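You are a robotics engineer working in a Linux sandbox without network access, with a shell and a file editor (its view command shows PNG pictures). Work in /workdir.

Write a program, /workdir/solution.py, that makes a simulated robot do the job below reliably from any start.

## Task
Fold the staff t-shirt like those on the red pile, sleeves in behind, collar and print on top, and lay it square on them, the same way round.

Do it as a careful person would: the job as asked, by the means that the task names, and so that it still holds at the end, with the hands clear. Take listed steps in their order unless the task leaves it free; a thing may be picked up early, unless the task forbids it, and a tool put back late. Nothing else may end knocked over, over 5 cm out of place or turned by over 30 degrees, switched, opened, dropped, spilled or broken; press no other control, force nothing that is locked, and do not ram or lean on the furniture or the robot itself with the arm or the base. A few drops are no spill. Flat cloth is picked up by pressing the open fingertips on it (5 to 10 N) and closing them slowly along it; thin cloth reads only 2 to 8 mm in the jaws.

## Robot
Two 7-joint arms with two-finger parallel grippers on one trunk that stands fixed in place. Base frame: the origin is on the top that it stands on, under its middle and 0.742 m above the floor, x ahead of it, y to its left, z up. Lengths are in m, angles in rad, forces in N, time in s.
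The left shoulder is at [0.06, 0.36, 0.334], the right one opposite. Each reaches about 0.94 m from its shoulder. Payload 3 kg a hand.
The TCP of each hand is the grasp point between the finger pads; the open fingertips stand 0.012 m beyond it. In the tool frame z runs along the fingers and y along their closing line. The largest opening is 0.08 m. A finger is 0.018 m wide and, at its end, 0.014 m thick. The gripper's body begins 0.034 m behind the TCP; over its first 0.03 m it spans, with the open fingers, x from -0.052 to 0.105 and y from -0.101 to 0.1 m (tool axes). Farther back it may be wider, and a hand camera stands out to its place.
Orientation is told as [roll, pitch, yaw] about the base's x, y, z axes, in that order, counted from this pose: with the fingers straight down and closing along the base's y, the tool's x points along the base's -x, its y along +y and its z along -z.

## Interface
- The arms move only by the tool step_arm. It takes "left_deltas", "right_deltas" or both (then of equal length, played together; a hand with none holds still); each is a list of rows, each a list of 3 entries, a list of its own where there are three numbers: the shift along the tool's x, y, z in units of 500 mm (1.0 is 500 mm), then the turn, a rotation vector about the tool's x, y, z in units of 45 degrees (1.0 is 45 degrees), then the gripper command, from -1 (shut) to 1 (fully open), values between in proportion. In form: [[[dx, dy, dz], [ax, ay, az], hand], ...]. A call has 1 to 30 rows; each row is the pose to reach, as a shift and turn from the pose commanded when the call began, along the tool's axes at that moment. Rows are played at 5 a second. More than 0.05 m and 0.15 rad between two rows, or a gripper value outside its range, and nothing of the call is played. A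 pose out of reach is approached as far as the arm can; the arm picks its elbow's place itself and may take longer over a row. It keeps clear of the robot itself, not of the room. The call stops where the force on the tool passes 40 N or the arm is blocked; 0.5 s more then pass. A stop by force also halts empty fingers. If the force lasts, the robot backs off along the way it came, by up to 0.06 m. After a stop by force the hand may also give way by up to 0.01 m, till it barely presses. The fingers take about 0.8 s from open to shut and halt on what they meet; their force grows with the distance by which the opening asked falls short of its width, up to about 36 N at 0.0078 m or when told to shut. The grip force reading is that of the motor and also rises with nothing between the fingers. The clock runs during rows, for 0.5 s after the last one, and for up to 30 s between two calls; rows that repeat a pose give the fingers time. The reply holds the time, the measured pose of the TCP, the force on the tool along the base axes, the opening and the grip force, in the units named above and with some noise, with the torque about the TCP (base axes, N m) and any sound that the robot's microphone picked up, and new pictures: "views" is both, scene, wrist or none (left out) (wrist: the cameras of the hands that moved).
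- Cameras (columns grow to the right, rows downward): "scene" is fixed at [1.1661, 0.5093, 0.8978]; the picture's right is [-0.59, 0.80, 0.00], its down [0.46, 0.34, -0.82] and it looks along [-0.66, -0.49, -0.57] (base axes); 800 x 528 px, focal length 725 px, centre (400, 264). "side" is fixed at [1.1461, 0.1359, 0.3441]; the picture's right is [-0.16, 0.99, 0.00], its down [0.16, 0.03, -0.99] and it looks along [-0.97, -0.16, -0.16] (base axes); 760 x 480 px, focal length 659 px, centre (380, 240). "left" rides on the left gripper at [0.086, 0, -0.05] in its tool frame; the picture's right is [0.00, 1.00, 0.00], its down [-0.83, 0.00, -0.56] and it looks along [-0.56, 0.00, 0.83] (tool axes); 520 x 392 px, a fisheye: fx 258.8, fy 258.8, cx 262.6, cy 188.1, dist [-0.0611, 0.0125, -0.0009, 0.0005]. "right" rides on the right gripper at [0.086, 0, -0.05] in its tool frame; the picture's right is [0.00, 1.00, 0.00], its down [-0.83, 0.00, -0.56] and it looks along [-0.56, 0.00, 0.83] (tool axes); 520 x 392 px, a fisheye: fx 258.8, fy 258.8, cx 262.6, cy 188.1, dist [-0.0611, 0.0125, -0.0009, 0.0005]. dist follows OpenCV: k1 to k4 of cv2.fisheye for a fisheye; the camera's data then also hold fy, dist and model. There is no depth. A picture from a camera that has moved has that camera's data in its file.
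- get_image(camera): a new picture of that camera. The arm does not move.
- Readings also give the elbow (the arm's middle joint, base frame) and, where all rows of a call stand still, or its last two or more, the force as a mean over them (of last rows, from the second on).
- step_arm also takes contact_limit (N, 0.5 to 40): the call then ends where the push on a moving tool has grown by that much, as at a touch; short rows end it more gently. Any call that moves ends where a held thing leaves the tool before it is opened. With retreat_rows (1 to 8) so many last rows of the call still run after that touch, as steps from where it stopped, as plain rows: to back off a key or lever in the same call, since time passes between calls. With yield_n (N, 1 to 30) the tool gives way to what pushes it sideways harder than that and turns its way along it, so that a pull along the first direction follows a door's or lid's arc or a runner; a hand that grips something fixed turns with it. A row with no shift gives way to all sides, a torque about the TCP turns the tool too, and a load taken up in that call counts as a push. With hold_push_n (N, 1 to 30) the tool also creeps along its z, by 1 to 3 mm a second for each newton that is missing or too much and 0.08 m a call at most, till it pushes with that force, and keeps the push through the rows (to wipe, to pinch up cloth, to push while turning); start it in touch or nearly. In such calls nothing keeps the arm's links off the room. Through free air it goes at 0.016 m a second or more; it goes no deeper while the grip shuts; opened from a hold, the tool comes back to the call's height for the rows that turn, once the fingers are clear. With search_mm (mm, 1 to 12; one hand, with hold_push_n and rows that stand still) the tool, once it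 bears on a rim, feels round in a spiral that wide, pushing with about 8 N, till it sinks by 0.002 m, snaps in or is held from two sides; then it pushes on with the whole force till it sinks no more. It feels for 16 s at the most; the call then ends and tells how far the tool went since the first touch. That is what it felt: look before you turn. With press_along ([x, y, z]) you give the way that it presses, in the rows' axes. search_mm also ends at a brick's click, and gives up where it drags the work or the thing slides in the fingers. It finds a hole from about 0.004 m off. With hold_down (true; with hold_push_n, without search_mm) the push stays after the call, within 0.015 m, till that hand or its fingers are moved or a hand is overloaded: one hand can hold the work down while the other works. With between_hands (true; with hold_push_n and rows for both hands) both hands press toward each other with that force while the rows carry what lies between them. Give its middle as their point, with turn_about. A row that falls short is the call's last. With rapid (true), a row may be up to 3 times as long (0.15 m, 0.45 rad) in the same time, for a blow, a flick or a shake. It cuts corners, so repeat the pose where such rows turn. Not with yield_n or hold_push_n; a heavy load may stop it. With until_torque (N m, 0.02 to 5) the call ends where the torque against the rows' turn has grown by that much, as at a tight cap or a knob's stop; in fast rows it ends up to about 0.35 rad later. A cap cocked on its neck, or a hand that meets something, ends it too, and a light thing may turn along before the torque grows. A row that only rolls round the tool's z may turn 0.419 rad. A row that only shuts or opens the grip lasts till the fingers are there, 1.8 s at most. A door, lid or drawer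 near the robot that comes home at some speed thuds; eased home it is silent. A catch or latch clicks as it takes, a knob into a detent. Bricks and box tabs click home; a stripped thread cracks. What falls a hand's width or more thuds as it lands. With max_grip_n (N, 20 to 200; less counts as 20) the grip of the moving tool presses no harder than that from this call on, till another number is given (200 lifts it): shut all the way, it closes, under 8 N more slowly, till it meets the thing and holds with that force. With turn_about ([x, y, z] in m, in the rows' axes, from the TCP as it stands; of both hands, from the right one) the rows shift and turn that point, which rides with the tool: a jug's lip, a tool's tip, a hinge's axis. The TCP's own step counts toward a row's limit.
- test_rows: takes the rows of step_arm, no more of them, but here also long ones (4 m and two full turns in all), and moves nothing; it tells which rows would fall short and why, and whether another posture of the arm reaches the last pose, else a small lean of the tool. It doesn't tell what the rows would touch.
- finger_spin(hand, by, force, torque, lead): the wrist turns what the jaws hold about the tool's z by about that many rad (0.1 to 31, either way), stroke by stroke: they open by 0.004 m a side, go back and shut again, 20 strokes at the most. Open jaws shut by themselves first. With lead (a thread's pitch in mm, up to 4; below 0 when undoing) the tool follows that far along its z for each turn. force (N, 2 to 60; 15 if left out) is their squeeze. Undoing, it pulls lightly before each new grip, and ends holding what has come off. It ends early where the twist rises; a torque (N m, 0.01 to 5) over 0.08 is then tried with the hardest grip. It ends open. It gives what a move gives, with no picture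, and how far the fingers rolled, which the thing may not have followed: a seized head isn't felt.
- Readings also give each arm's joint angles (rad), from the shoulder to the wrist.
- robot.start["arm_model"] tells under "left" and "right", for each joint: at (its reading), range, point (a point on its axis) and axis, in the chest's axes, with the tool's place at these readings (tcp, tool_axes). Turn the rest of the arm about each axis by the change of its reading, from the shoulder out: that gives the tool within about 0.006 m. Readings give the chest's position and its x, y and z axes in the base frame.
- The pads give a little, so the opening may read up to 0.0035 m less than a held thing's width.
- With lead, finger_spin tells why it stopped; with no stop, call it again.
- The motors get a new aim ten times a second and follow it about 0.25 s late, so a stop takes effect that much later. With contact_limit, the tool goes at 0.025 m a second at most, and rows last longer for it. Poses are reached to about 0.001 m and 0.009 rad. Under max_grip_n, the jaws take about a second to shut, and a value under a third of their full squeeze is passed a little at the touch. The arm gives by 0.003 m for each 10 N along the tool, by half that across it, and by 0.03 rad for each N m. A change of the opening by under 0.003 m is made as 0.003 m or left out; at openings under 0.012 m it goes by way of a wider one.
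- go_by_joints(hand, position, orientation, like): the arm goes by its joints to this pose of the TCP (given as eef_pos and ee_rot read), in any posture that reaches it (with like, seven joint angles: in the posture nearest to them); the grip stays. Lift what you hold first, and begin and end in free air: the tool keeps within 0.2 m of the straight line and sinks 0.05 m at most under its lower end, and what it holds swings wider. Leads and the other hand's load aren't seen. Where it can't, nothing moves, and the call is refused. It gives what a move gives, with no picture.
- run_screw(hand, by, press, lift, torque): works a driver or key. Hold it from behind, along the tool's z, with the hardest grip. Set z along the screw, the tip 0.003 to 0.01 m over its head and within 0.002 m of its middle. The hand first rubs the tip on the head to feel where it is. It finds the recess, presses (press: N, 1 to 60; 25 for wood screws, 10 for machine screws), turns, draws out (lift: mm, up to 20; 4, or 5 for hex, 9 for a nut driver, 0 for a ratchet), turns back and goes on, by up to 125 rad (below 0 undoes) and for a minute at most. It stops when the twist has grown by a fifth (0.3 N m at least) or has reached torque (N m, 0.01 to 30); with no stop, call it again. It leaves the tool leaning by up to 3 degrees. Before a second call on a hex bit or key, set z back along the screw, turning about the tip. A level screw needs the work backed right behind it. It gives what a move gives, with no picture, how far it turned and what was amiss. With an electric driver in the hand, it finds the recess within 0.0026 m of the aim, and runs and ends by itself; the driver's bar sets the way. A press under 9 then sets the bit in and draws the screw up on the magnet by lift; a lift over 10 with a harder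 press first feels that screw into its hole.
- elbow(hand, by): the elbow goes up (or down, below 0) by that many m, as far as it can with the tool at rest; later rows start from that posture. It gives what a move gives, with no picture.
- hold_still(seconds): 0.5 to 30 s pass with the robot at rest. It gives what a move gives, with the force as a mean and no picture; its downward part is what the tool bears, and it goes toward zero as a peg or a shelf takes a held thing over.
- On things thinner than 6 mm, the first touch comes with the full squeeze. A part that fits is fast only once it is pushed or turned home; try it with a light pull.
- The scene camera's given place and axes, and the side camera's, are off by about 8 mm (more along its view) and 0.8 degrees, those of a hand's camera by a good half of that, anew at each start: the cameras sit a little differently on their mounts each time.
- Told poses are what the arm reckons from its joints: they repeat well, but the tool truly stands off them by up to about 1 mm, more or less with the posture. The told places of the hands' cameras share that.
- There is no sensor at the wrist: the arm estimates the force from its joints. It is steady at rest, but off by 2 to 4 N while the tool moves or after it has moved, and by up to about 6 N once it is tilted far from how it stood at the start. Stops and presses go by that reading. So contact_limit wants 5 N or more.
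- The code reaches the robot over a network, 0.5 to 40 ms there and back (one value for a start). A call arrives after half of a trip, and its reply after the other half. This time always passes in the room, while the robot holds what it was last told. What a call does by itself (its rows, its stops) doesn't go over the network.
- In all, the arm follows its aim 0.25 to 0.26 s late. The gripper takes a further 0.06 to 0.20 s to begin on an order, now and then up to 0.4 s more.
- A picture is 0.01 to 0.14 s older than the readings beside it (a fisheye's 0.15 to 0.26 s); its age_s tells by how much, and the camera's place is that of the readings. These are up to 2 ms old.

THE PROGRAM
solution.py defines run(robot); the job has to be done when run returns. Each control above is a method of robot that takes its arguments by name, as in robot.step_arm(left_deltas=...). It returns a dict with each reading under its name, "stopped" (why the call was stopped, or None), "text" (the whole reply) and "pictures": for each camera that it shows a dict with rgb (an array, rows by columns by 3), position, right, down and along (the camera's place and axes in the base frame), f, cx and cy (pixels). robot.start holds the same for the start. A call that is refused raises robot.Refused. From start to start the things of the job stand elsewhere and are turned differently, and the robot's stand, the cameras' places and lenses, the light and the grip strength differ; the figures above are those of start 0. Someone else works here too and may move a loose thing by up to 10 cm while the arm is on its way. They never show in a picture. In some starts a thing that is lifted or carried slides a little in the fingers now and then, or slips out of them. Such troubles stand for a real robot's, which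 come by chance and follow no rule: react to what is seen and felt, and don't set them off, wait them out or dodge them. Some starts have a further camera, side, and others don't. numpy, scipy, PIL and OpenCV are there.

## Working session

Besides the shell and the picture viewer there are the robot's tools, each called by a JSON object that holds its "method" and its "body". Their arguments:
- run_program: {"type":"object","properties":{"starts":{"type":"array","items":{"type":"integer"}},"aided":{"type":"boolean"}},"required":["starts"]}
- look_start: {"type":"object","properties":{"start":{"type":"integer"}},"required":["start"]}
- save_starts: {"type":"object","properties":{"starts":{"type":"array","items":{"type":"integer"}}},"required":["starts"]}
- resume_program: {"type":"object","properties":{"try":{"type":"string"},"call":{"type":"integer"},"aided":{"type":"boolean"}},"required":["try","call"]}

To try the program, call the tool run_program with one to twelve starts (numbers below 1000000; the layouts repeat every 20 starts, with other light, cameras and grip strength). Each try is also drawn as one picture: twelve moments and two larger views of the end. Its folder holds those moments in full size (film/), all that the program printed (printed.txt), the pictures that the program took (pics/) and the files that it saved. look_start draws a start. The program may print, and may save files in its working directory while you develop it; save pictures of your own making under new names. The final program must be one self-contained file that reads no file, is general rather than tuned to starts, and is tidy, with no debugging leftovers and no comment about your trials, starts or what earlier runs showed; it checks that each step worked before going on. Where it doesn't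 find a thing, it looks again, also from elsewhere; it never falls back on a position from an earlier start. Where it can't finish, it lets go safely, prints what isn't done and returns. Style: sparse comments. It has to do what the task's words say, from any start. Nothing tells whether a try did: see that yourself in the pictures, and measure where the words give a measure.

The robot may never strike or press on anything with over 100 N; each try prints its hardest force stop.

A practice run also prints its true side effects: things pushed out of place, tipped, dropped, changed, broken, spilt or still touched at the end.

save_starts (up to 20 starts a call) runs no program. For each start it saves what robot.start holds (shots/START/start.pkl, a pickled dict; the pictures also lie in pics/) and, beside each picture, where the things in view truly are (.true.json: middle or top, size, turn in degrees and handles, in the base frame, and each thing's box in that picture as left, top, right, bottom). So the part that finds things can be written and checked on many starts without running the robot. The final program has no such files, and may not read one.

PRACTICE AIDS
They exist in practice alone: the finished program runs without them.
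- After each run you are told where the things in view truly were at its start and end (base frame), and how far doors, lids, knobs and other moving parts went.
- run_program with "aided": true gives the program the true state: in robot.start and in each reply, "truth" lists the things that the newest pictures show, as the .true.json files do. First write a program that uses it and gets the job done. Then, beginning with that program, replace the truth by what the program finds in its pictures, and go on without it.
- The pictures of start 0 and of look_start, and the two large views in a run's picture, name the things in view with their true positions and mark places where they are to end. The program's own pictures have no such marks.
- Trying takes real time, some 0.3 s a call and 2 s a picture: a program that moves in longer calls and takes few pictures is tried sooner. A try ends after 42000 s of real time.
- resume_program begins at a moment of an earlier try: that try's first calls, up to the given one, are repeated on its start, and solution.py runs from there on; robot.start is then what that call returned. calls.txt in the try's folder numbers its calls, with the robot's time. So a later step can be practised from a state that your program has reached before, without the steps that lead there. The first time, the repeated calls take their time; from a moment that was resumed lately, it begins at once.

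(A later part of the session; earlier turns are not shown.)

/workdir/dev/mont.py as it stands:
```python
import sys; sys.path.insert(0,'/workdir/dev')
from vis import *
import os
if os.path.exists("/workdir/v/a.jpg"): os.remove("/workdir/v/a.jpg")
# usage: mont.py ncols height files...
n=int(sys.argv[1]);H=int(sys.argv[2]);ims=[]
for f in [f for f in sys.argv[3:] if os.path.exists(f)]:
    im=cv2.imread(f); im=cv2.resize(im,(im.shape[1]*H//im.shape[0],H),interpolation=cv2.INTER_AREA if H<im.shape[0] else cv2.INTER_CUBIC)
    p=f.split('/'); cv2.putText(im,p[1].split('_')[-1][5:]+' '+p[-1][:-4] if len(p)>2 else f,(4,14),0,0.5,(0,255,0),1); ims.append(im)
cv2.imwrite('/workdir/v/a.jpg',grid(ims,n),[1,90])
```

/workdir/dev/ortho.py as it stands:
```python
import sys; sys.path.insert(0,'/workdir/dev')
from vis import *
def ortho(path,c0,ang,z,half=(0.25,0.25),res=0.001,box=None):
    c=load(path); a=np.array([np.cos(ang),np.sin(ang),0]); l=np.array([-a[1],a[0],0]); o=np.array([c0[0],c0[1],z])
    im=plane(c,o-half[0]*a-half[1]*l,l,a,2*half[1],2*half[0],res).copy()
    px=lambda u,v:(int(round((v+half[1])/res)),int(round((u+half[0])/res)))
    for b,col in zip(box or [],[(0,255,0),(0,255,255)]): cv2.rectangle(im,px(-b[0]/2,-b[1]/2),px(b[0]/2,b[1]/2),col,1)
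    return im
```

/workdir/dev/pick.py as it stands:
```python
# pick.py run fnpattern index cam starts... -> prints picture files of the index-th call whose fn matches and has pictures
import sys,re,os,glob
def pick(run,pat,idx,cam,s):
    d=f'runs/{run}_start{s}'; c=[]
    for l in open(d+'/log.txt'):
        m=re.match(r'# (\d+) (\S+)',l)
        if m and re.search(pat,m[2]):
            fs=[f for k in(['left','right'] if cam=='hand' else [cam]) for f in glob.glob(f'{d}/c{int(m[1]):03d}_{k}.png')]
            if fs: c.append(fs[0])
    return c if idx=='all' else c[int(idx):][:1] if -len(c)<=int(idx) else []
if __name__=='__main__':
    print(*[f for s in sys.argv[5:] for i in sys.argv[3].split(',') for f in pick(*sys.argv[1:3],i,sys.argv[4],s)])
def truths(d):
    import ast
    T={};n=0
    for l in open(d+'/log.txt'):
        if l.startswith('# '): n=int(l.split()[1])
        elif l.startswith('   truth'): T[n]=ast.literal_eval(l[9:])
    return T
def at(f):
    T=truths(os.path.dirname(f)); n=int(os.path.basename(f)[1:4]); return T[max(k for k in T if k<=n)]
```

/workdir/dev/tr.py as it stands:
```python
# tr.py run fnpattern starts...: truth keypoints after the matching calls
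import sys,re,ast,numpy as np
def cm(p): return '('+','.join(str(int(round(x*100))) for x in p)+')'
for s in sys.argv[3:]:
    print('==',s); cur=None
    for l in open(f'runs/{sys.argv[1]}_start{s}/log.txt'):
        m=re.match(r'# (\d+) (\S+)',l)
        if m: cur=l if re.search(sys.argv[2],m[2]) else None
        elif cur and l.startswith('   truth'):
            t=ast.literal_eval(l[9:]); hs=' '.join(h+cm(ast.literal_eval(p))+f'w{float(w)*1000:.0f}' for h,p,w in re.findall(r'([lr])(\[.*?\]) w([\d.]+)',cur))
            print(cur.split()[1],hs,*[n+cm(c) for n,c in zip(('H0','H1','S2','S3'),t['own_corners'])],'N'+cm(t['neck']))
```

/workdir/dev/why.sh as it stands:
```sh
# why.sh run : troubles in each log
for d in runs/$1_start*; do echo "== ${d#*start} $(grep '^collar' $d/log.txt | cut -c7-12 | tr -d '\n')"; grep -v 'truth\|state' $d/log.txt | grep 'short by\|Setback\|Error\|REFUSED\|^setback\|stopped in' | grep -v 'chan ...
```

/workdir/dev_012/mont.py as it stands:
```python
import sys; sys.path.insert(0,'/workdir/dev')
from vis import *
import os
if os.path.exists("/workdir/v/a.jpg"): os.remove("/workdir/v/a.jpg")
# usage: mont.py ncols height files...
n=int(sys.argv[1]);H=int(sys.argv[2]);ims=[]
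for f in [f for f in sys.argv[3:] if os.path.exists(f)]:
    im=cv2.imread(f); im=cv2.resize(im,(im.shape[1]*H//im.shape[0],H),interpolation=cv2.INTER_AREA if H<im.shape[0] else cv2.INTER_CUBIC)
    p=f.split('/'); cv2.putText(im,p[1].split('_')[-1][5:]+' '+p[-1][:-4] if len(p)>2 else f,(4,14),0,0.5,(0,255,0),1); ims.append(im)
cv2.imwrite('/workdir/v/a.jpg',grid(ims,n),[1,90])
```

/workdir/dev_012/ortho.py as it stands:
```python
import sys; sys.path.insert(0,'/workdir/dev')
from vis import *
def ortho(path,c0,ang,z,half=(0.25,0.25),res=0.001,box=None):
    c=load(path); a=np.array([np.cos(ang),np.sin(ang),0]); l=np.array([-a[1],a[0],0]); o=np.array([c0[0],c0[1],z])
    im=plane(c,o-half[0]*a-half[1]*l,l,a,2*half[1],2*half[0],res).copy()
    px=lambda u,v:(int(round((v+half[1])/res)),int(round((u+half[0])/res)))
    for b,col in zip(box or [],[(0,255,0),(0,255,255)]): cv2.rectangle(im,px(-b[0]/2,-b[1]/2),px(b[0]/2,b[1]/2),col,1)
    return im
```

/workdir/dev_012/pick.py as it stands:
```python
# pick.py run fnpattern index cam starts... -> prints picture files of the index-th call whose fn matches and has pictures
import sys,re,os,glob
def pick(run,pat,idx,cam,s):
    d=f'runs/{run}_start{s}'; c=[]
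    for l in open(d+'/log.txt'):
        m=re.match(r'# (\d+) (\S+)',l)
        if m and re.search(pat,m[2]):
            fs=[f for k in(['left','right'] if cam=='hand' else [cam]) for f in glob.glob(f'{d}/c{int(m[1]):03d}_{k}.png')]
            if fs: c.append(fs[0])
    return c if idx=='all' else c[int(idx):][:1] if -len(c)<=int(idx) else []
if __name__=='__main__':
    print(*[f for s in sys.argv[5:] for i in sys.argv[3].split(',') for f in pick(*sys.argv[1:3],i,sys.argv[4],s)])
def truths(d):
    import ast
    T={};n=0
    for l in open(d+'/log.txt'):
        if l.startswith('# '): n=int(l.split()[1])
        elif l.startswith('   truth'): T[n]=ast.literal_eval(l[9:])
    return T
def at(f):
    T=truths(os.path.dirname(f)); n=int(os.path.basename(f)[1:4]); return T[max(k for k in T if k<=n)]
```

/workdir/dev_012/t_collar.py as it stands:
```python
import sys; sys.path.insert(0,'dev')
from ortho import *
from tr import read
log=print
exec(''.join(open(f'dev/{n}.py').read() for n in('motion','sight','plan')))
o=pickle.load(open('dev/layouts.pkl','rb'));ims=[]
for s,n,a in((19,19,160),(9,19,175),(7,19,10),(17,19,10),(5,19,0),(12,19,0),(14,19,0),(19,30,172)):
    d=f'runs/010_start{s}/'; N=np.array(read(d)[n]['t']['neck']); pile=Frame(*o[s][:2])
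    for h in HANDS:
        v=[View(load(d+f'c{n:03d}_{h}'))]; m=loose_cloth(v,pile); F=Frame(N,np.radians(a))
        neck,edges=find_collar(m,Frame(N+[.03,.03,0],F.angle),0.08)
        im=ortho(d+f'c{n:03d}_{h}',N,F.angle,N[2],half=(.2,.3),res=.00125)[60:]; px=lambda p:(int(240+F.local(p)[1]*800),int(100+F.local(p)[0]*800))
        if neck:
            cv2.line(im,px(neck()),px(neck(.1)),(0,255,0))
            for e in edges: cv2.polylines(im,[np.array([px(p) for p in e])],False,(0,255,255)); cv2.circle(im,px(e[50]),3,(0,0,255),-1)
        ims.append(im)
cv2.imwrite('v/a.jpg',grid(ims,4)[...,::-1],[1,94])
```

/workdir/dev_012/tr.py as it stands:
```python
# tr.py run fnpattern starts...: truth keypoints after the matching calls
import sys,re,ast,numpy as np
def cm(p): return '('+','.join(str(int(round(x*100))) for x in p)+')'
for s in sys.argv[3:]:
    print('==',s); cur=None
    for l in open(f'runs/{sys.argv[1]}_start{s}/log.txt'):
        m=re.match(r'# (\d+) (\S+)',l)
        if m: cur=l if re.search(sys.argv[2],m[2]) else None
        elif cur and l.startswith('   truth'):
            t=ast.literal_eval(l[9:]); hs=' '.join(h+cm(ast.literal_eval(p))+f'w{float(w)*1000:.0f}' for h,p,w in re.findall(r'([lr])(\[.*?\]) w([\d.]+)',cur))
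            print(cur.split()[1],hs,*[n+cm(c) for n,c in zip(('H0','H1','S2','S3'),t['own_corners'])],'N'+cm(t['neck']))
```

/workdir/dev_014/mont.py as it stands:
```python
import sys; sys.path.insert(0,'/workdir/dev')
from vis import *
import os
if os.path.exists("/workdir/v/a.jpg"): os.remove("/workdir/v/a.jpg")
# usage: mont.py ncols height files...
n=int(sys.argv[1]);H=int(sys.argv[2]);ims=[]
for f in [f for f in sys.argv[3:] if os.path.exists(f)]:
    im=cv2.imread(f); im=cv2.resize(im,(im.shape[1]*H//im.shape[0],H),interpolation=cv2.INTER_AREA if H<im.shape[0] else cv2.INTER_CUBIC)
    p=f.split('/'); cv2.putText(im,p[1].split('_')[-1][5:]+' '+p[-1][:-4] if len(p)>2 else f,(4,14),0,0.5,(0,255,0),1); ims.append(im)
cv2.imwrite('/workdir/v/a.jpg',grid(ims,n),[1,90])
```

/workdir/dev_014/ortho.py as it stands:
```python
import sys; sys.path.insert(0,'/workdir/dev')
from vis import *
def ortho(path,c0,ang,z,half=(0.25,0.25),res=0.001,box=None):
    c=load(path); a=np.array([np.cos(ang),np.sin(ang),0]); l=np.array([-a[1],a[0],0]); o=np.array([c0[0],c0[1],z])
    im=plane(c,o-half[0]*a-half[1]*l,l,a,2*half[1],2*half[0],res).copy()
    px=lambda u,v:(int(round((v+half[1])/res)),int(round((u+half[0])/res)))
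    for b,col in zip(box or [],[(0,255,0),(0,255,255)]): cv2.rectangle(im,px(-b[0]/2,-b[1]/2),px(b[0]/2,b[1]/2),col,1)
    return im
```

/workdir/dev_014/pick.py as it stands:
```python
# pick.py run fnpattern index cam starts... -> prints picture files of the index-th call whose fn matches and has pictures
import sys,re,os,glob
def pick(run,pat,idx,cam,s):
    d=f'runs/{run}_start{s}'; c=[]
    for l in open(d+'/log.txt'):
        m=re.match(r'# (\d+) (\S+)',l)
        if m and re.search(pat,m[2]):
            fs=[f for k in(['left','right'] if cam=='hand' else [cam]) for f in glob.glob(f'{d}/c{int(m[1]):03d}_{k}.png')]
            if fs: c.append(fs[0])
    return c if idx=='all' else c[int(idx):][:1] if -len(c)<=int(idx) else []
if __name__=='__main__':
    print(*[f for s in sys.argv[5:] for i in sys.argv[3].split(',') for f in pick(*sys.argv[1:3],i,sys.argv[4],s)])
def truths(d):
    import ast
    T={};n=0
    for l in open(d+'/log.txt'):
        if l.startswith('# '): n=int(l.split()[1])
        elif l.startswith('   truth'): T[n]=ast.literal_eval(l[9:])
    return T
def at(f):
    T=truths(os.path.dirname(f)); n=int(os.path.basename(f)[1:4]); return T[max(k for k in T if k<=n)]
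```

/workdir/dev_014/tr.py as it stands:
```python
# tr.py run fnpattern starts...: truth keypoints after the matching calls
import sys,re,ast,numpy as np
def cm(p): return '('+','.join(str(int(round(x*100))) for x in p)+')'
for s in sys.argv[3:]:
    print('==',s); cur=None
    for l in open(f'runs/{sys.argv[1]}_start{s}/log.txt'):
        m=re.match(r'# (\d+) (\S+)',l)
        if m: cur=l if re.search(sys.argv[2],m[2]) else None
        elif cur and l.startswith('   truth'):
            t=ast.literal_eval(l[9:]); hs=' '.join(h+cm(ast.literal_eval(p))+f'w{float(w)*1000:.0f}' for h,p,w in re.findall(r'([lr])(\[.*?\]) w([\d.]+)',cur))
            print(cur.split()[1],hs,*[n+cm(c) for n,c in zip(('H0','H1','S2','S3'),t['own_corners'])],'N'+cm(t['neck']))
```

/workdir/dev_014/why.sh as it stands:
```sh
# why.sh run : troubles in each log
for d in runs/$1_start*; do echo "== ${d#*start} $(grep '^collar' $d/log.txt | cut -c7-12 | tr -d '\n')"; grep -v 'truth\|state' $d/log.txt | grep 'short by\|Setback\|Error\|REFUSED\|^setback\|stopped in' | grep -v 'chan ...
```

```bash
cd /workdir && cp -r dev dev_015 && sh dev/why.sh 015; python3 dev/hem.py 015; python3 dev/t_collar.py 015
```

```text
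== 0  1.583
== 1  0.452
== 10  0.885
== 11  1.584
== 13 
AttributeError: 'NoneType' object has no attribute 'astype'
== 15  0.734
== 17  0.699
== 18  0.684
== 2  0.721
== 3  0.530
# 20 look/photograph t 55.4 r[0.328, 0.204, 0.378] w0.0802 ['scene', 'right']  ['right hand out of reach: row 12 (row 12: the arm would meet the other arm; short by 0.008 m and 0.017 rad)']
# 51 lay_on_pile t 149.6 l[0.511, -0.301, 0.211] w0.0072 r[0.293, -0.298, 0.215] w0.0057 ['scene', 'right', 'left']  ["right hand out of reach: row 12 (row 12: the arm would meet the robot's body; short by 0.005 m and 0.07 rad)"]
<run_path>.Setback: a pose was out of reach
== 4  1.782
== 7  0.479
== 0 0 {'d': 0.125, 'p': 0.4, 'o': 0.05, 'beta': 1.25, 'ro': 0.05}
  hang H0(5,-22,8) H1(9,17,10) S2(2,8,56) S3(-2,-15,50) N(-3,2,62) hand ['(2,16,68)', '(1,-16,68)']
  half H0(2,-21) H1(8,12) S2(13,5) S3(20,-18) N(8,1) crease] 0.284 [0.294, 0.294, 0.284] 0.1979
  end  H0(22,16) H1(24,-12) S2(-0,3) S3(-7,6) N(-3,-1) corners (-12,-11) (27,-14) (23,16) (-8,16) top 0.092 open 0.29
== 1 1 {'d': 0.145, 'p': 0.4, 'o': 0.05, 'beta': 1.25, 'ro': 0.05}
  hang H0(5,-15,5) H1(-6,17,16) S2(0,14,57) S3(-3,-20,51) N(-3,1,65) hand ['(2,18,66)']
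  half H0(4,-14) H1(9,16) S2(11,12) S3(18,-20) N(2,0) crease] 0.295 [0.325, 0.308, 0.296] 0.2173
  end  H0(14,3) H1(13,-6) S2(-1,6) S3(-2,3) N(-13,-2) corners (-16,-11) (28,-11) (19,12) (-8,15) top 0.089 open 0.3
== 2 2 {'d': 0.125, 'p': 0, 'o': 0.05, 'beta': 1.25, 'ro': 0.05}
  hang H0(12,-14,7) H1(6,22,7) S2(1,15,50) S3(-1,-16,50) N(-1,-0,61) hand ['(2,16,68)', '(1,-16,68)']
  half H0(8,-11) H1(4,22) S2(17,17) S3(23,-15) N(3,-1) crease] 0.328 [0.304, 0.319, 0.328] 0.2529
  end  H0(6,6) H1(9,-9) S2(-1,-5) S3(-2,3) N(-15,0) corners (-14,14) (-14,-15) (19,-14) (18,12) top 0.117 open 0.29
== 3 3 {'d': 0.125, 'p': 0, 'o': 0.04, 'beta': 1.25, 'ro': 0.05}
  hang H0(6,-19,4) H1(5,15,8) S2(3,6,55) S3(-2,-18,48) N(-3,2,64) hand ['(2,16,67)']
  half H0(5,-18) H1(6,12) S2(14,5) S3(21,-19) N(1,1) crease] 0.295 [0.299, 0.308, 0.297] 0.2204
  end  H0(12,3) H1(12,-13) S2(1,-9) S3(7,5) N(-2,-2) corners (-9,-4) (3,-16) (27,-14) (9,6) top 0.225 open 0.17
== 4 4 {'d': 0.125, 'p': 0, 'o': 0.05, 'beta': 1.25, 'ro': 0.05}
  hang H0(11,-14,7) H1(8,20,6) S2(0,20,49) S3(-0,-18,50) N(-0,1,61) hand ['(1,16,68)', '(2,-16,68)']
  half H0(10,-15) H1(7,17) S2(19,21) S3(23,-18) N(4,-0) crease] 0.324 [0.351, 0.325, 0.325] 0.2669
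  end  H0(-8,3) H1(-8,11) S2(5,7) S3(2,0) N(-12,-0) corners (-11,13) (-11,-15) (20,-9) (17,13) top 0.099 open 0.27
== 7 7 {'d': 0.145, 'p': 0, 'o': 0.04, 'beta': 1.25, 'ro': 0.05}
  hang H0(4,-22,6) H1(3,20,5) S2(4,24,51) S3(7,-20,50) N(-2,-1,60) hand ['(2,18,67)', '(1,-18,67)']
  half H0(1,-23) H1(4,20) S2(13,24) S3(21,-21) N(3,-1) crease] 0.333 [0.361, 0.337, 0.333] 0.2606
  end  H0(-10,-2) H1(-12,8) S2(-2,-3) S3(4,0) N(-12,-1) corners (-15,14) (-14,-12) (18,-15) (18,14) top 0.084 open 0.3
== 10 10 {'d': 0.145, 'p': 0, 'o': 0.05, 'beta': 1.25, 'ro': 0.05}
  hang H0(10,-23,7) H1(8,23,6) S2(1,19,51) S3(1,-18,51) N(-1,0,59) hand ['(2,18,67)', '(1,-18,67)']
  half H0(6,-23) H1(5,22) S2(18,21) S3(21,-18) N(3,-0) crease] 0.337 [0.326, 0.337, 0.338] 0.2664
  end  H0(-5,3) H1(-11,6) S2(-3,-3) S3(0,2) N(-14,-1) corners (-14,-12) (17,-14) (17,13) (-14,13) top 0.087 open 0.29
== 11 11 {'d': 0.145, 'p': 0, 'o': 0.05, 'beta': 1.25, 'ro': 0.05}
  hang H0(9,-21,7) H1(6,14,10) S2(6,9,59) S3(0,-17,52) N(-2,4,64) hand ['(1,18,67)', '(1,-18,66)']
  half H0(5,-20) H1(10,11) S2(12,9) S3(18,-16) N(7,3) crease] 0.31 [0.281, 0.306, 0.311] 0.2091
  end  H0(12,11) H1(21,-5) S2(-7,3) S3(-1,14) N(2,-1) corners (-6,-11) (24,-11) (19,12) (-9,16) top 0.103 open 0.25
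== 15 15 {'d': 0.125, 'p': 0.4, 'o': 0.05, 'beta': 1.25, 'ro': 0.05}
  hang H0(9,-17,5) H1(-0,13,8) S2(2,9,55) S3(-3,-18,50) N(-3,2,63) hand ['(1,16,67)']
  half H0(7,-17) H1(4,8) S2(15,8) S3(21,-19) N(6,1) crease] 0.2975 [0.266, 0.298, 0.297] 0.2091
  end  H0(9,13) H1(12,-6) S2(-2,-1) S3(4,10) N(-0,-2) corners (-8,13) (-6,-11) (22,-12) (17,15) top 0.091 open 0.22
== 17 17 {'d': 0.145, 'p': 0.4, 'o': 0.05, 'beta': 1.25, 'ro': 0.05}
  hang H0(11,-24,7) H1(3,20,5) S2(-1,23,51) S3(-0,-20,51) N(-4,1,59) hand ['(2,18,66)', '(2,-18,66)']
  half H0(5,-24) H1(0,21) S2(16,23) S3(19,-20) N(4,-0) crease] 0.322 [0.322, 0.327, 0.323] 0.255
  end  H0(6,5) H1(13,-9) S2(-0,-3) S3(2,3) N(-12,-1) corners (-10,-16) (23,-14) (18,13) (-12,13) top 0.099 open 0.29
== 18 18 {'d': 0.125, 'p': 0.4, 'o': 0.04, 'beta': 1.25, 'ro': 0.05}
  hang H0(14,-20,6) H1(6,22,6) S2(-3,22,49) S3(-3,-15,49) N(-4,1,63) hand ['(2,17,67)', '(1,-17,67)']
  half H0(5,-17) H1(4,24) S2(20,23) S3(21,-16) N(0,0) crease] 0.333 [0.316, 0.327, 0.333] 0.2397
  end  H0(-13,-3) H1(-13,5) S2(2,6) S3(-3,3) N(-16,-0) corners (-15,13) (-14,-16) (18,-12) (17,13) top 0.083 open 0.29

 0 collar 1.5076520344093198 true [-0.014 -0.003] err [-0.006  0.001] 5
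 1 collar 0.4804485714954643 true [-0.004 -0.007] err [0.005 0.002] -1
 2 collar 0.7277514060012512 true [-0.035 -0.008] err [ 0.004 -0.002] -6
 3 collar 0.5149470616258773 true [-0.016 -0.01 ] err [-0.005  0.006] -2
 4 collar 1.6861399126907686 true [-0.029 -0.004] err [ 0.003 -0.003] 4
 7 collar 0.5786587959150596 true [-0.014 -0.005] err [0.01  0.006] -4
 10 collar 0.9589067172199561 true [-0.045 -0.011] err [0.007 0.004] -7
 11 collar 1.6729851073322006 true [-0.023 -0.005] err [-0.011 -0.007] 7
 13 Traceback (most recent call last):
  File "/workdir/dev/t_collar.py", line 14, in <module>
    print('\n',s,end=' '); mask=loose_cloth([View(load(f))],pile); neck,edges=find_collar(mask,F,0.08)
                                                                              ~~~~~~~~~~~^^^^^^^^^^^^^
  File "<string>", line 347, in find_collar
  File "<string>", line 335, in rim_and_horns
  File "<string>", line 242, in outline
AttributeError: 'NoneType' object has no attribute 'astype'
```

View /workdir/v/a.jpg

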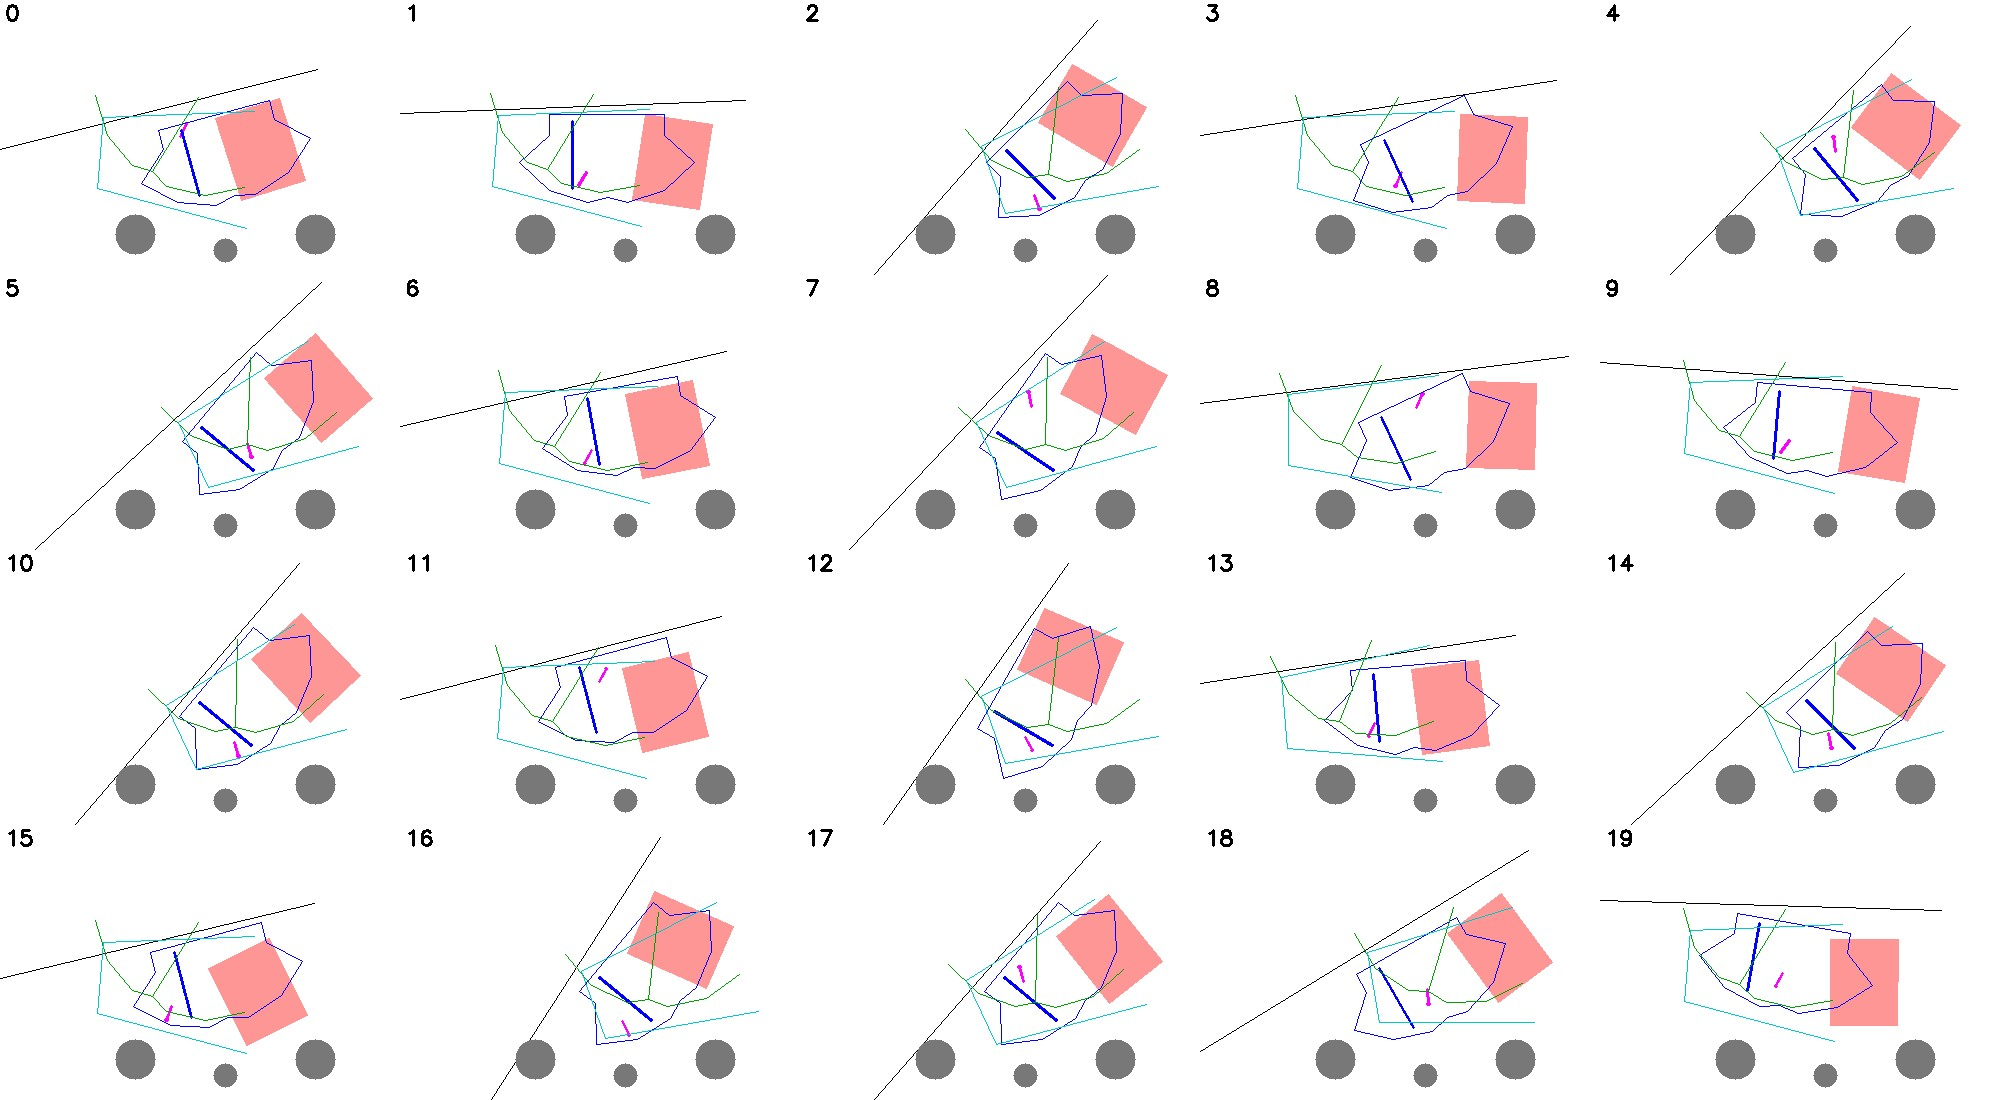

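```bash
cd /workdir && python3 dev/t_collar.py 015 0 1 3 11 15 2 4 7 10 17 18 >/dev/null
```

```text
(no output)
```

View /workdir/v/a.jpg

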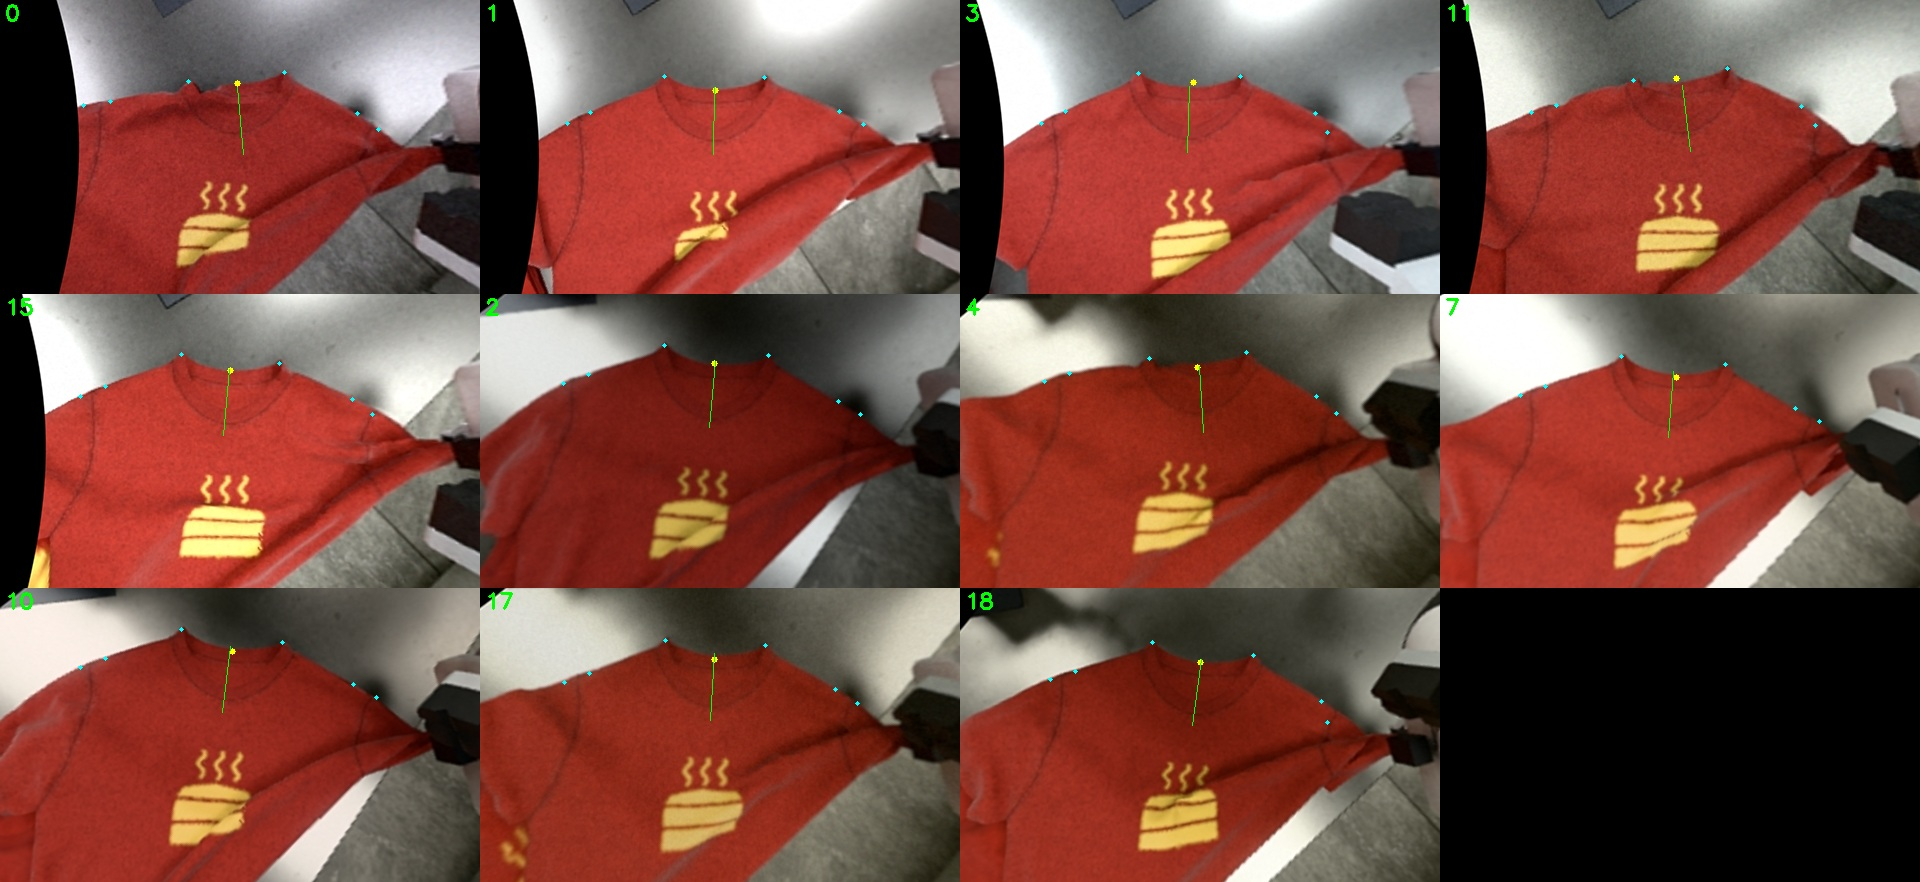

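```bash
cd /workdir && python3 dev/tr.py 015 'spread|look/photo|take_shoulders' 0 1 3 11 15 13 2 10 | cut -c1-170 | grep -v '^[1-9] '; grep -h '^pinch\|^neck\|^spread' runs/015_start{0,1,10}/log.txt
```

```text
== 0
16 l(26,51,31)w5 r(9,-12,66)w3 H0(9,-14,66) H1(10,-2,25) S2(27,52,30) S3(6,-9,16) N(18,25,11)
17 r(10,-12,66)w3 H0(9,-14,66) H1(12,-2,25) S2(27,52,30) S3(8,-8,15) N(20,25,11)
18 l(53,49,4)w5 r(36,-13,39)w3 H0(36,-16,39) H1(32,0,0) S2(54,50,3) S3(15,-3,0) N(29,30,0)
19 r(56,-13,10)w3 H0(56,-16,10) H1(34,1,1) S2(54,50,3) S3(19,-4,0) N(30,30,0)
20 r(56,-13,10)w80 H0(52,-15,12) H1(34,1,1) S2(54,50,3) S3(19,-4,0) N(30,30,0)
21 r(32,21,39)w80 H0(50,-15,6) H1(34,1,1) S2(54,50,3) S3(19,-4,0) N(30,30,0)
22 r(24,12,2)w50 H0(50,-15,6) H1(34,1,1) S2(54,50,3) S3(19,-4,0) N(30,30,0)
23 r(24,12,1)w50 H0(50,-15,6) H1(34,1,1) S2(54,50,3) S3(19,-4,0) N(30,30,0)
24 l(53,49,4)w50 H0(50,-15,6) H1(34,1,1) S2(55,50,0) S3(19,-4,0) N(30,30,0)
25 l(45,41,2)w50 H0(50,-15,6) H1(34,1,1) S2(53,46,-10) S3(19,-4,0) N(30,30,0)
26 l(45,41,1)w50 H0(50,-15,6) H1(34,1,1) S2(53,46,-10) S3(19,-4,0) N(30,30,0)
27 l(45,41,1)w4 r(24,12,2)w4 H0(50,-15,6) H1(34,1,1) S2(53,47,-8) S3(19,-2,0) N(31,30,0)
40 l(39,-2,37)w80 r(36,-69,36)w80 H0(32,-27,4) H1(23,6,0) S2(31,2,2) S3(47,-16,5) N(28,-4,4)
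55 l(36,69,36)w80 r(45,-11,41)w80 H0(56,8,0) H1(67,-18,0) S2(39,-11,7) S3(32,-10,4) N(38,-16,6)
== 1
15 l(27,53,30)w5 r(11,-9,65)w3 H0(10,-12,61) H1(11,0,25) S2(28,55,30) S3(7,-8,17) N(19,27,12)
16 l(27,53,30)w5 H0(11,-12,61) H1(13,0,25) S2(28,55,30) S3(10,-6,16) N(21,26,12)
17 l(54,51,3)w5 r(37,-11,38)w3 H0(37,-14,34) H1(36,0,0) S2(54,53,3) S3(20,-2,0) N(30,32,0)
18 r(58,-17,10)w3 H0(57,-20,6) H1(40,-1,0) S2(54,53,3) S3(25,-1,1) N(32,31,0)
19 r(58,-17,10)w80 H0(63,-14,-15) H1(40,-1,0) S2(54,53,3) S3(26,-1,2) N(32,31,0)
20 r(33,21,38)w80 H0(63,-14,-15) H1(40,-1,0) S2(54,53,3) S3(26,-1,2) N(32,31,0)
21 r(27,11,2)w50 H0(63,-14,-15) H1(40,-1,0) S2(54,53,3) S3(26,-1,2) N(32,31,0)
22 r(27,11,1)w50 H0(63,-14,-15) H1(40,-1,0) S2(54,53,3) S3(26,-1,2) N(32,31,0)
23 l(54,51,3)w50 H0(63,-14,-16) H1(40,-1,0) S2(53,53,1) S3(26,-1,2) N(32,31,0)
24 l(48,44,2)w50 H0(63,-14,-16) H1(40,-1,0) S2(53,53,1) S3(26,-1,2) N(32,31,0)
25 l(48,44,1)w50 H0(63,-14,-15) H1(40,-1,0) S2(53,53,1) S3(26,-1,2) N(32,31,0)
26 l(48,44,1)w3 r(27,11,1)w4 H0(63,-14,-16) H1(40,-1,0) S2(51,53,1) S3(25,1,1) N(31,29,0)
40 l(42,7,37)w80 r(36,-69,36)w80 H0(25,-7,4) H1(30,24,0) S2(32,19,3) S3(39,-13,4) N(23,7,0)
54 l(36,69,36)w80 r(40,-17,41)w80 H0(49,-18,4) H1(47,-27,7) S2(34,-13,6) S3(33,-16,4) N(21,-19,4)
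== 3
15 l(26,51,30)w6 r(10,-12,65)w3 H0(10,-14,65) H1(10,-1,23) S2(27,52,30) S3(6,-9,17) N(18,25,12)
16 l(26,51,30)w6 H0(10,-14,65) H1(13,-1,23) S2(27,52,30) S3(10,-8,16) N(20,25,12)
17 l(53,49,3)w6 r(36,-13,38)w3 H0(36,-15,38) H1(33,-1,0) S2(54,50,3) S3(20,-4,0) N(29,30,0)
18 r(57,-19,10)w3 H0(57,-21,9) H1(36,-1,0) S2(54,50,3) S3(25,-5,0) N(30,29,0)
19 r(57,-19,10)w80 H0(59,-25,0) H1(36,-1,0) S2(54,50,3) S3(25,-5,0) N(30,29,0)
20 r(33,20,38)w80 H0(59,-25,0) H1(36,-1,0) S2(53,50,3) S3(25,-5,0) N(30,29,0)
21 r(25,11,2)w40 H0(59,-25,0) H1(36,-1,0) S2(54,50,3) S3(25,-5,0) N(30,29,0)
22 r(25,11,1)w40 H0(59,-25,0) H1(36,-1,0) S2(54,50,3) S3(25,-5,0) N(30,29,0)
23 l(53,49,3)w40 H0(59,-25,0) H1(36,-1,0) S2(55,50,0) S3(25,-5,0) N(30,29,0)
24 l(44,41,2)w40 H0(59,-25,0) H1(36,-1,0) S2(54,48,-7) S3(25,-5,0) N(30,29,0)
25 l(44,41,1)w40 H0(59,-25,0) H1(36,-1,0) S2(54,48,-7) S3(25,-5,0) N(30,29,0)
26 l(44,41,1)w4 r(25,11,1)w5 H0(59,-25,0) H1(36,-1,0) S2(54,49,-6) S3(25,-4,0) N(31,28,0)
40 l(40,-3,37)w80 r(36,-69,36)w80 H0(34,-24,4) H1(22,5,0) S2(33,1,1) S3(49,-18,5) N(22,-8,0)
== 11
15 l(26,51,30)w4 r(10,-11,66)w5 H0(9,-15,67) H1(13,0,24) S2(26,51,30) S3(8,-8,14) N(19,25,10)
16 r(10,-11,66)w5 H0(9,-15,67) H1(14,-1,24) S2(26,51,30) S3(9,-7,14) N(21,25,10)
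17 l(53,49,3)w4 r(36,-13,39)w5 H0(35,-17,40) H1(36,0,0) S2(53,49,3) S3(17,-3,0) N(28,30,0)
18 r(57,-16,10)w5 H0(56,-19,12) H1(38,0,0) S2(53,49,3) S3(21,-2,1) N(29,30,0)
19 r(57,-16,10)w80 H0(66,-25,0) H1(38,0,0) S2(53,49,3) S3(21,-2,1) N(29,30,0)
20 r(32,21,38)w80 H0(67,-25,0) H1(38,0,0) S2(53,49,3) S3(21,-2,1) N(29,30,0)
21 r(24,10,2)w50 H0(67,-25,0) H1(38,0,0) S2(53,49,3) S3(21,-2,1) N(29,30,0)
22 r(24,10,1)w50 H0(67,-25,0) H1(38,0,0) S2(53,49,3) S3(21,-2,1) N(29,30,0)
23 l(53,49,3)w50 H0(67,-25,0) H1(38,0,0) S2(55,48,2) S3(21,-2,1) N(29,30,0)
24 l(45,43,2)w50 H0(67,-25,0) H1(38,0,0) S2(52,49,-8) S3(21,-2,1) N(29,30,0)
25 l(45,43,1)w50 H0(67,-25,0) H1(38,0,0) S2(52,49,-8) S3(21,-2,1) N(29,30,0)
26 l(45,43,1)w4 r(24,10,1)w3 H0(67,-25,0) H1(38,0,0) S2(53,50,-6) S3(20,-2,0) N(30,30,0)
39 l(46,1,37)w80 r(36,-69,36)w80 H0(36,-21,4) H1(32,10,0) S2(36,9,4) S3(48,-14,4) N(32,1,1)
53 l(36,69,36)w80 r(44,-13,41)w80 H0(47,-3,4) H1(60,-16,0) S2(31,-16,6) S3(34,-3,4) N(41,-17,5)
== 15
15 l(26,51,30)w4 r(10,-12,65)w4 H0(9,-15,67) H1(12,-2,24) S2(27,51,28) S3(6,-10,15) N(18,25,11)
16 l(26,51,30)w4 H0(9,-15,67) H1(14,-2,24) S2(27,51,28) S3(11,-10,15) N(20,24,11)
17 l(53,49,3)w4 r(36,-13,38)w4 H0(36,-17,40) H1(32,-1,3) S2(53,50,1) S3(14,-4,-1) N(28,29,-1)
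18 r(56,-13,10)w4 H0(56,-17,11) H1(36,0,3) S2(53,50,1) S3(18,-5,1) N(28,29,-1)
19 r(56,-13,10)w80 H0(55,-20,4) H1(36,0,3) S2(53,50,1) S3(18,-5,1) N(28,29,-1)
20 r(32,21,38)w80 H0(55,-20,4) H1(36,0,3) S2(53,50,1) S3(18,-5,1) N(28,29,-1)
21 r(22,12,2)w50 H0(55,-20,4) H1(36,0,3) S2(53,50,1) S3(18,-5,1) N(28,29,-1)
22 r(22,12,1)w50 H0(55,-20,4) H1(36,0,3) S2(53,50,1) S3(18,-5,1) N(28,29,-1)
23 l(53,49,3)w50 H0(55,-20,4) H1(36,0,3) S2(56,50,2) S3(18,-5,1) N(28,29,-1)
24 l(44,41,2)w50 H0(54,-20,4) H1(36,0,3) S2(49,46,-12) S3(18,-5,1) N(29,30,-1)
25 l(44,41,1)w50 H0(54,-20,4) H1(36,0,3) S2(49,46,-12) S3(18,-5,1) N(29,30,-1)
26 l(44,41,1)w4 r(22,12,1)w3 H0(54,-20,4) H1(36,0,3) S2(50,48,-10) S3(18,-4,0) N(30,29,-1)
40 l(41,2,37)w80 r(36,-69,36)w80 H0(33,-17,3) H1(24,7,-1) S2(34,10,1) S3(47,-15,4) N(28,1,3)
55 l(36,69,36)w80 r(38,-10,41)w80 H0(35,2,3) H1(47,-14,5) S2(32,-16,7) S3(32,-4,4) N(34,-16,4)
== 13
15 l(23,55,30)w4 r(17,-9,65)w4 H0(18,-11,64) H1(16,1,24) S2(23,56,29) S3(14,-8,17) N(20,28,12)
16 l(23,55,30)w4 H0(18,-11,64) H1(18,1,24) S2(23,56,29) S3(17,-8,17) N(22,28,12)
17 l(49,57,3)w4 r(44,-7,38)w4 H0(44,-9,37) H1(38,6,0) S2(49,59,2) S3(20,1,3) N(29,35,-1)
18 r(60,14,9)w4 H0(60,11,9) H1(43,6,0) S2(49,59,2) S3(28,1,4) N(30,34,-1)
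19 r(60,14,9)w80 H0(57,18,-59) H1(59,11,-20) S2(49,59,2) S3(69,10,-5) N(46,28,-1)
20 r(32,22,38)w80 H0(50,56,-70) H1(56,50,-47) S2(49,59,2) S3(52,46,-58) N(60,48,-21)
== 2
15 l(17,8,31)w5 r(28,-55,66)w3 H0(29,-57,65) H1(24,-46,25) S2(17,10,30) S3(25,-54,18) N(20,-19,12)
16 r(28,-55,66)w3 H0(29,-57,65) H1(26,-46,25) S2(17,10,30) S3(27,-53,17) N(21,-19,12)
17 l(41,18,4)w5 r(52,-46,39)w3 H0(53,-47,38) H1(41,-38,5) S2(42,19,3) S3(33,-46,0) N(26,-10,0)
18 r(64,-24,10)w3 H0(65,-26,10) H1(43,-37,4) S2(42,19,3) S3(35,-46,0) N(27,-10,0)
19 r(64,-24,10)w80 H0(61,-27,9) H1(43,-37,4) S2(42,19,3) S3(35,-46,0) N(27,-10,0)
20 r(39,-10,37)w80 H0(61,-27,9) H1(43,-37,4) S2(42,19,3) S3(35,-46,0) N(27,-10,0)
21 r(28,-28,3)w50 H0(61,-27,9) H1(43,-37,4) S2(42,19,3) S3(35,-46,0) N(27,-10,0)
22 r(28,-28,2)w50 H0(61,-27,9) H1(43,-37,4) S2(42,19,3) S3(35,-46,0) N(27,-10,0)
23 l(41,18,4)w49 H0(61,-27,9) H1(43,-37,4) S2(43,19,1) S3(35,-46,0) N(27,-10,0)
24 l(36,7,2)w49 H0(61,-27,9) H1(43,-37,4) S2(45,17,-5) S3(35,-46,0) N(27,-10,0)
25 l(36,7,1)w49 H0(61,-27,9) H1(43,-37,4) S2(45,17,-5) S3(35,-46,0) N(27,-10,0)
26 l(36,7,1)w4 r(28,-28,2)w4 H0(61,-27,9) H1(43,-37,4) S2(43,18,-4) S3(33,-45,0) N(28,-10,0)
39 l(36,69,36)w80 r(42,-6,37)w80 H0(42,-26,4) H1(16,-6,1) S2(28,0,0) S3(55,-18,5) N(31,-23,1)
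52 l(36,69,36)w80 r(60,-26,41)w80 H0(52,-20,4) H1(66,-23,6) S2(58,-31,5) S3(51,-28,4) N(47,-41,4)
== 10
15 l(16,8,30)w4 r(28,-55,66)w4 H0(28,-57,65) H1(24,-46,23) S2(16,10,30) S3(24,-55,17) N(21,-19,11)
16 r(28,-55,66)w4 H0(28,-57,65) H1(26,-46,23) S2(16,10,30) S3(26,-55,17) N(22,-19,11)
17 l(41,18,4)w4 r(52,-46,39)w4 H0(53,-48,38) H1(39,-38,4) S2(41,19,3) S3(30,-47,0) N(25,-10,0)
18 r(65,-27,10)w4 H0(66,-29,10) H1(42,-36,4) S2(41,19,3) S3(33,-46,0) N(26,-10,0)
19 r(65,-27,10)w80 H0(61,-29,8) H1(42,-36,4) S2(41,19,3) S3(33,-46,0) N(26,-10,0)
20 r(39,-10,37)w80 H0(61,-29,8) H1(42,-36,4) S2(41,19,3) S3(33,-46,0) N(26,-10,0)
21 r(27,-30,2)w50 H0(61,-29,8) H1(42,-36,4) S2(41,19,3) S3(33,-46,0) N(26,-10,0)
22 r(27,-30,1)w50 H0(61,-29,8) H1(42,-36,4) S2(41,19,3) S3(33,-46,0) N(26,-10,0)
23 l(41,18,4)w50 H0(61,-29,8) H1(42,-36,4) S2(44,19,0) S3(33,-46,0) N(26,-10,0)
24 l(36,9,2)w50 H0(61,-29,8) H1(42,-36,4) S2(44,17,-4) S3(33,-46,0) N(26,-10,0)
25 l(36,9,1)w50 H0(61,-29,8) H1(42,-36,4) S2(44,17,-4) S3(33,-46,0) N(26,-10,0)
26 l(36,9,1)w4 r(27,-30,2)w4 H0(61,-29,8) H1(42,-36,4) S2(43,17,-4) S3(31,-45,0) N(27,-10,0)
39 l(36,69,36)w80 r(43,-4,37)w80 H0(51,-32,4) H1(17,-4,1) S2(25,5,2) S3(57,-17,4) N(32,-20,0)
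52 l(36,69,36)w80 r(60,-31,41)w80 H0(48,-34,4) H1(42,-37,4) S2(54,-37,5) S3(53,-32,4) N(45,-44,4)
pinch {'left': ([0.495, 0.157, -0.005], 2.81, 0.0, 0.0, 0.0)}
spread [0.3, 0.29, -0.004] -15.0 0.6913 [0.3945, -0.4257] [0.3758, -0.3694]
neck [0.3104, 0.3026, -0.004] -26.0296 [-0.0091, 0.0074]
pinch {'right': ([0.245, 0.121, -0.004], -0.34, 0.12, 0.0, 0.0), 'left': ([0.454, 0.414, -0.004], 2.06, -0.47, 0.0, 0.0)}
pinch {'right': ([0.208, 0.057, -0.004], 0.56, 0.0, -0.08, 0.0), 'left': ([0.383, 0.167, -0.004], 3.7, 0.0, -0.24, 0.0)}
pinch {'left': ([0.28, 0.177, -0.005], -0.58, 0.0, 0.24, 0.0)}
spread [0.31, 0.31, -0.0066] -15.0 0.6965 [0.3945, -0.4257] [0.3945, -0.4257]
neck [0.3173, 0.3106, -0.0066] -32.7468 [-0.005, -0.0044]
pinch {'right': ([0.265, 0.112, -0.007], -0.11, 0.0, 0.0, 0.0), 'left': ([0.483, 0.441, -0.007], 2.12, -0.47, 0.0, 0.0)}
pinch {'right': ([0.266, 0.224, -0.007], -0.03, 0.02, -0.16, 0.02), 'left': ([0.483, 0.216, -0.007], 3.11, 0.0, -0.28, 0.0)}
pinch {'left': ([0.187, -0.048, -0.005], 0.26, -0.18, 0.0, 0.0)}
spread [0.29, -0.1, -0.0049] 10.0 0.7078 [0.3945, -0.4257] [0.3384, -0.2568]
neck [0.2527, -0.0963, -0.0049] -14.0574 [-0.0481, -0.0111]
pinch {'right': ([0.273, -0.301, -0.005], 0.25, 0.0, 0.52, 0.0), 'left': ([0.358, 0.086, -0.005], 2.5, 0.0, 0.0, 0.0)}
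pinch {'right': ([0.222, -0.087, -0.005], 0.86, 0.0, 0.08, 0.0), 'left': ([0.39, 0.107, -0.005], 4.0, 0.0, 0.0, 0.0)}
```

```bash
cd /workdir && python3 dev/mont.py 4 330 $(for s in 0 1 13 10; do python3 dev/pick.py 015 'spread' 0 scene $s; python3 dev/pick.py 015 'look/photo' 5 scene $s; python3 dev/pick.py 015 'take_shoulders' -1 scene $s;  python3 dev/pick.py 015 'halve' 0 scene $s; done)
```

```text
(no output)
```

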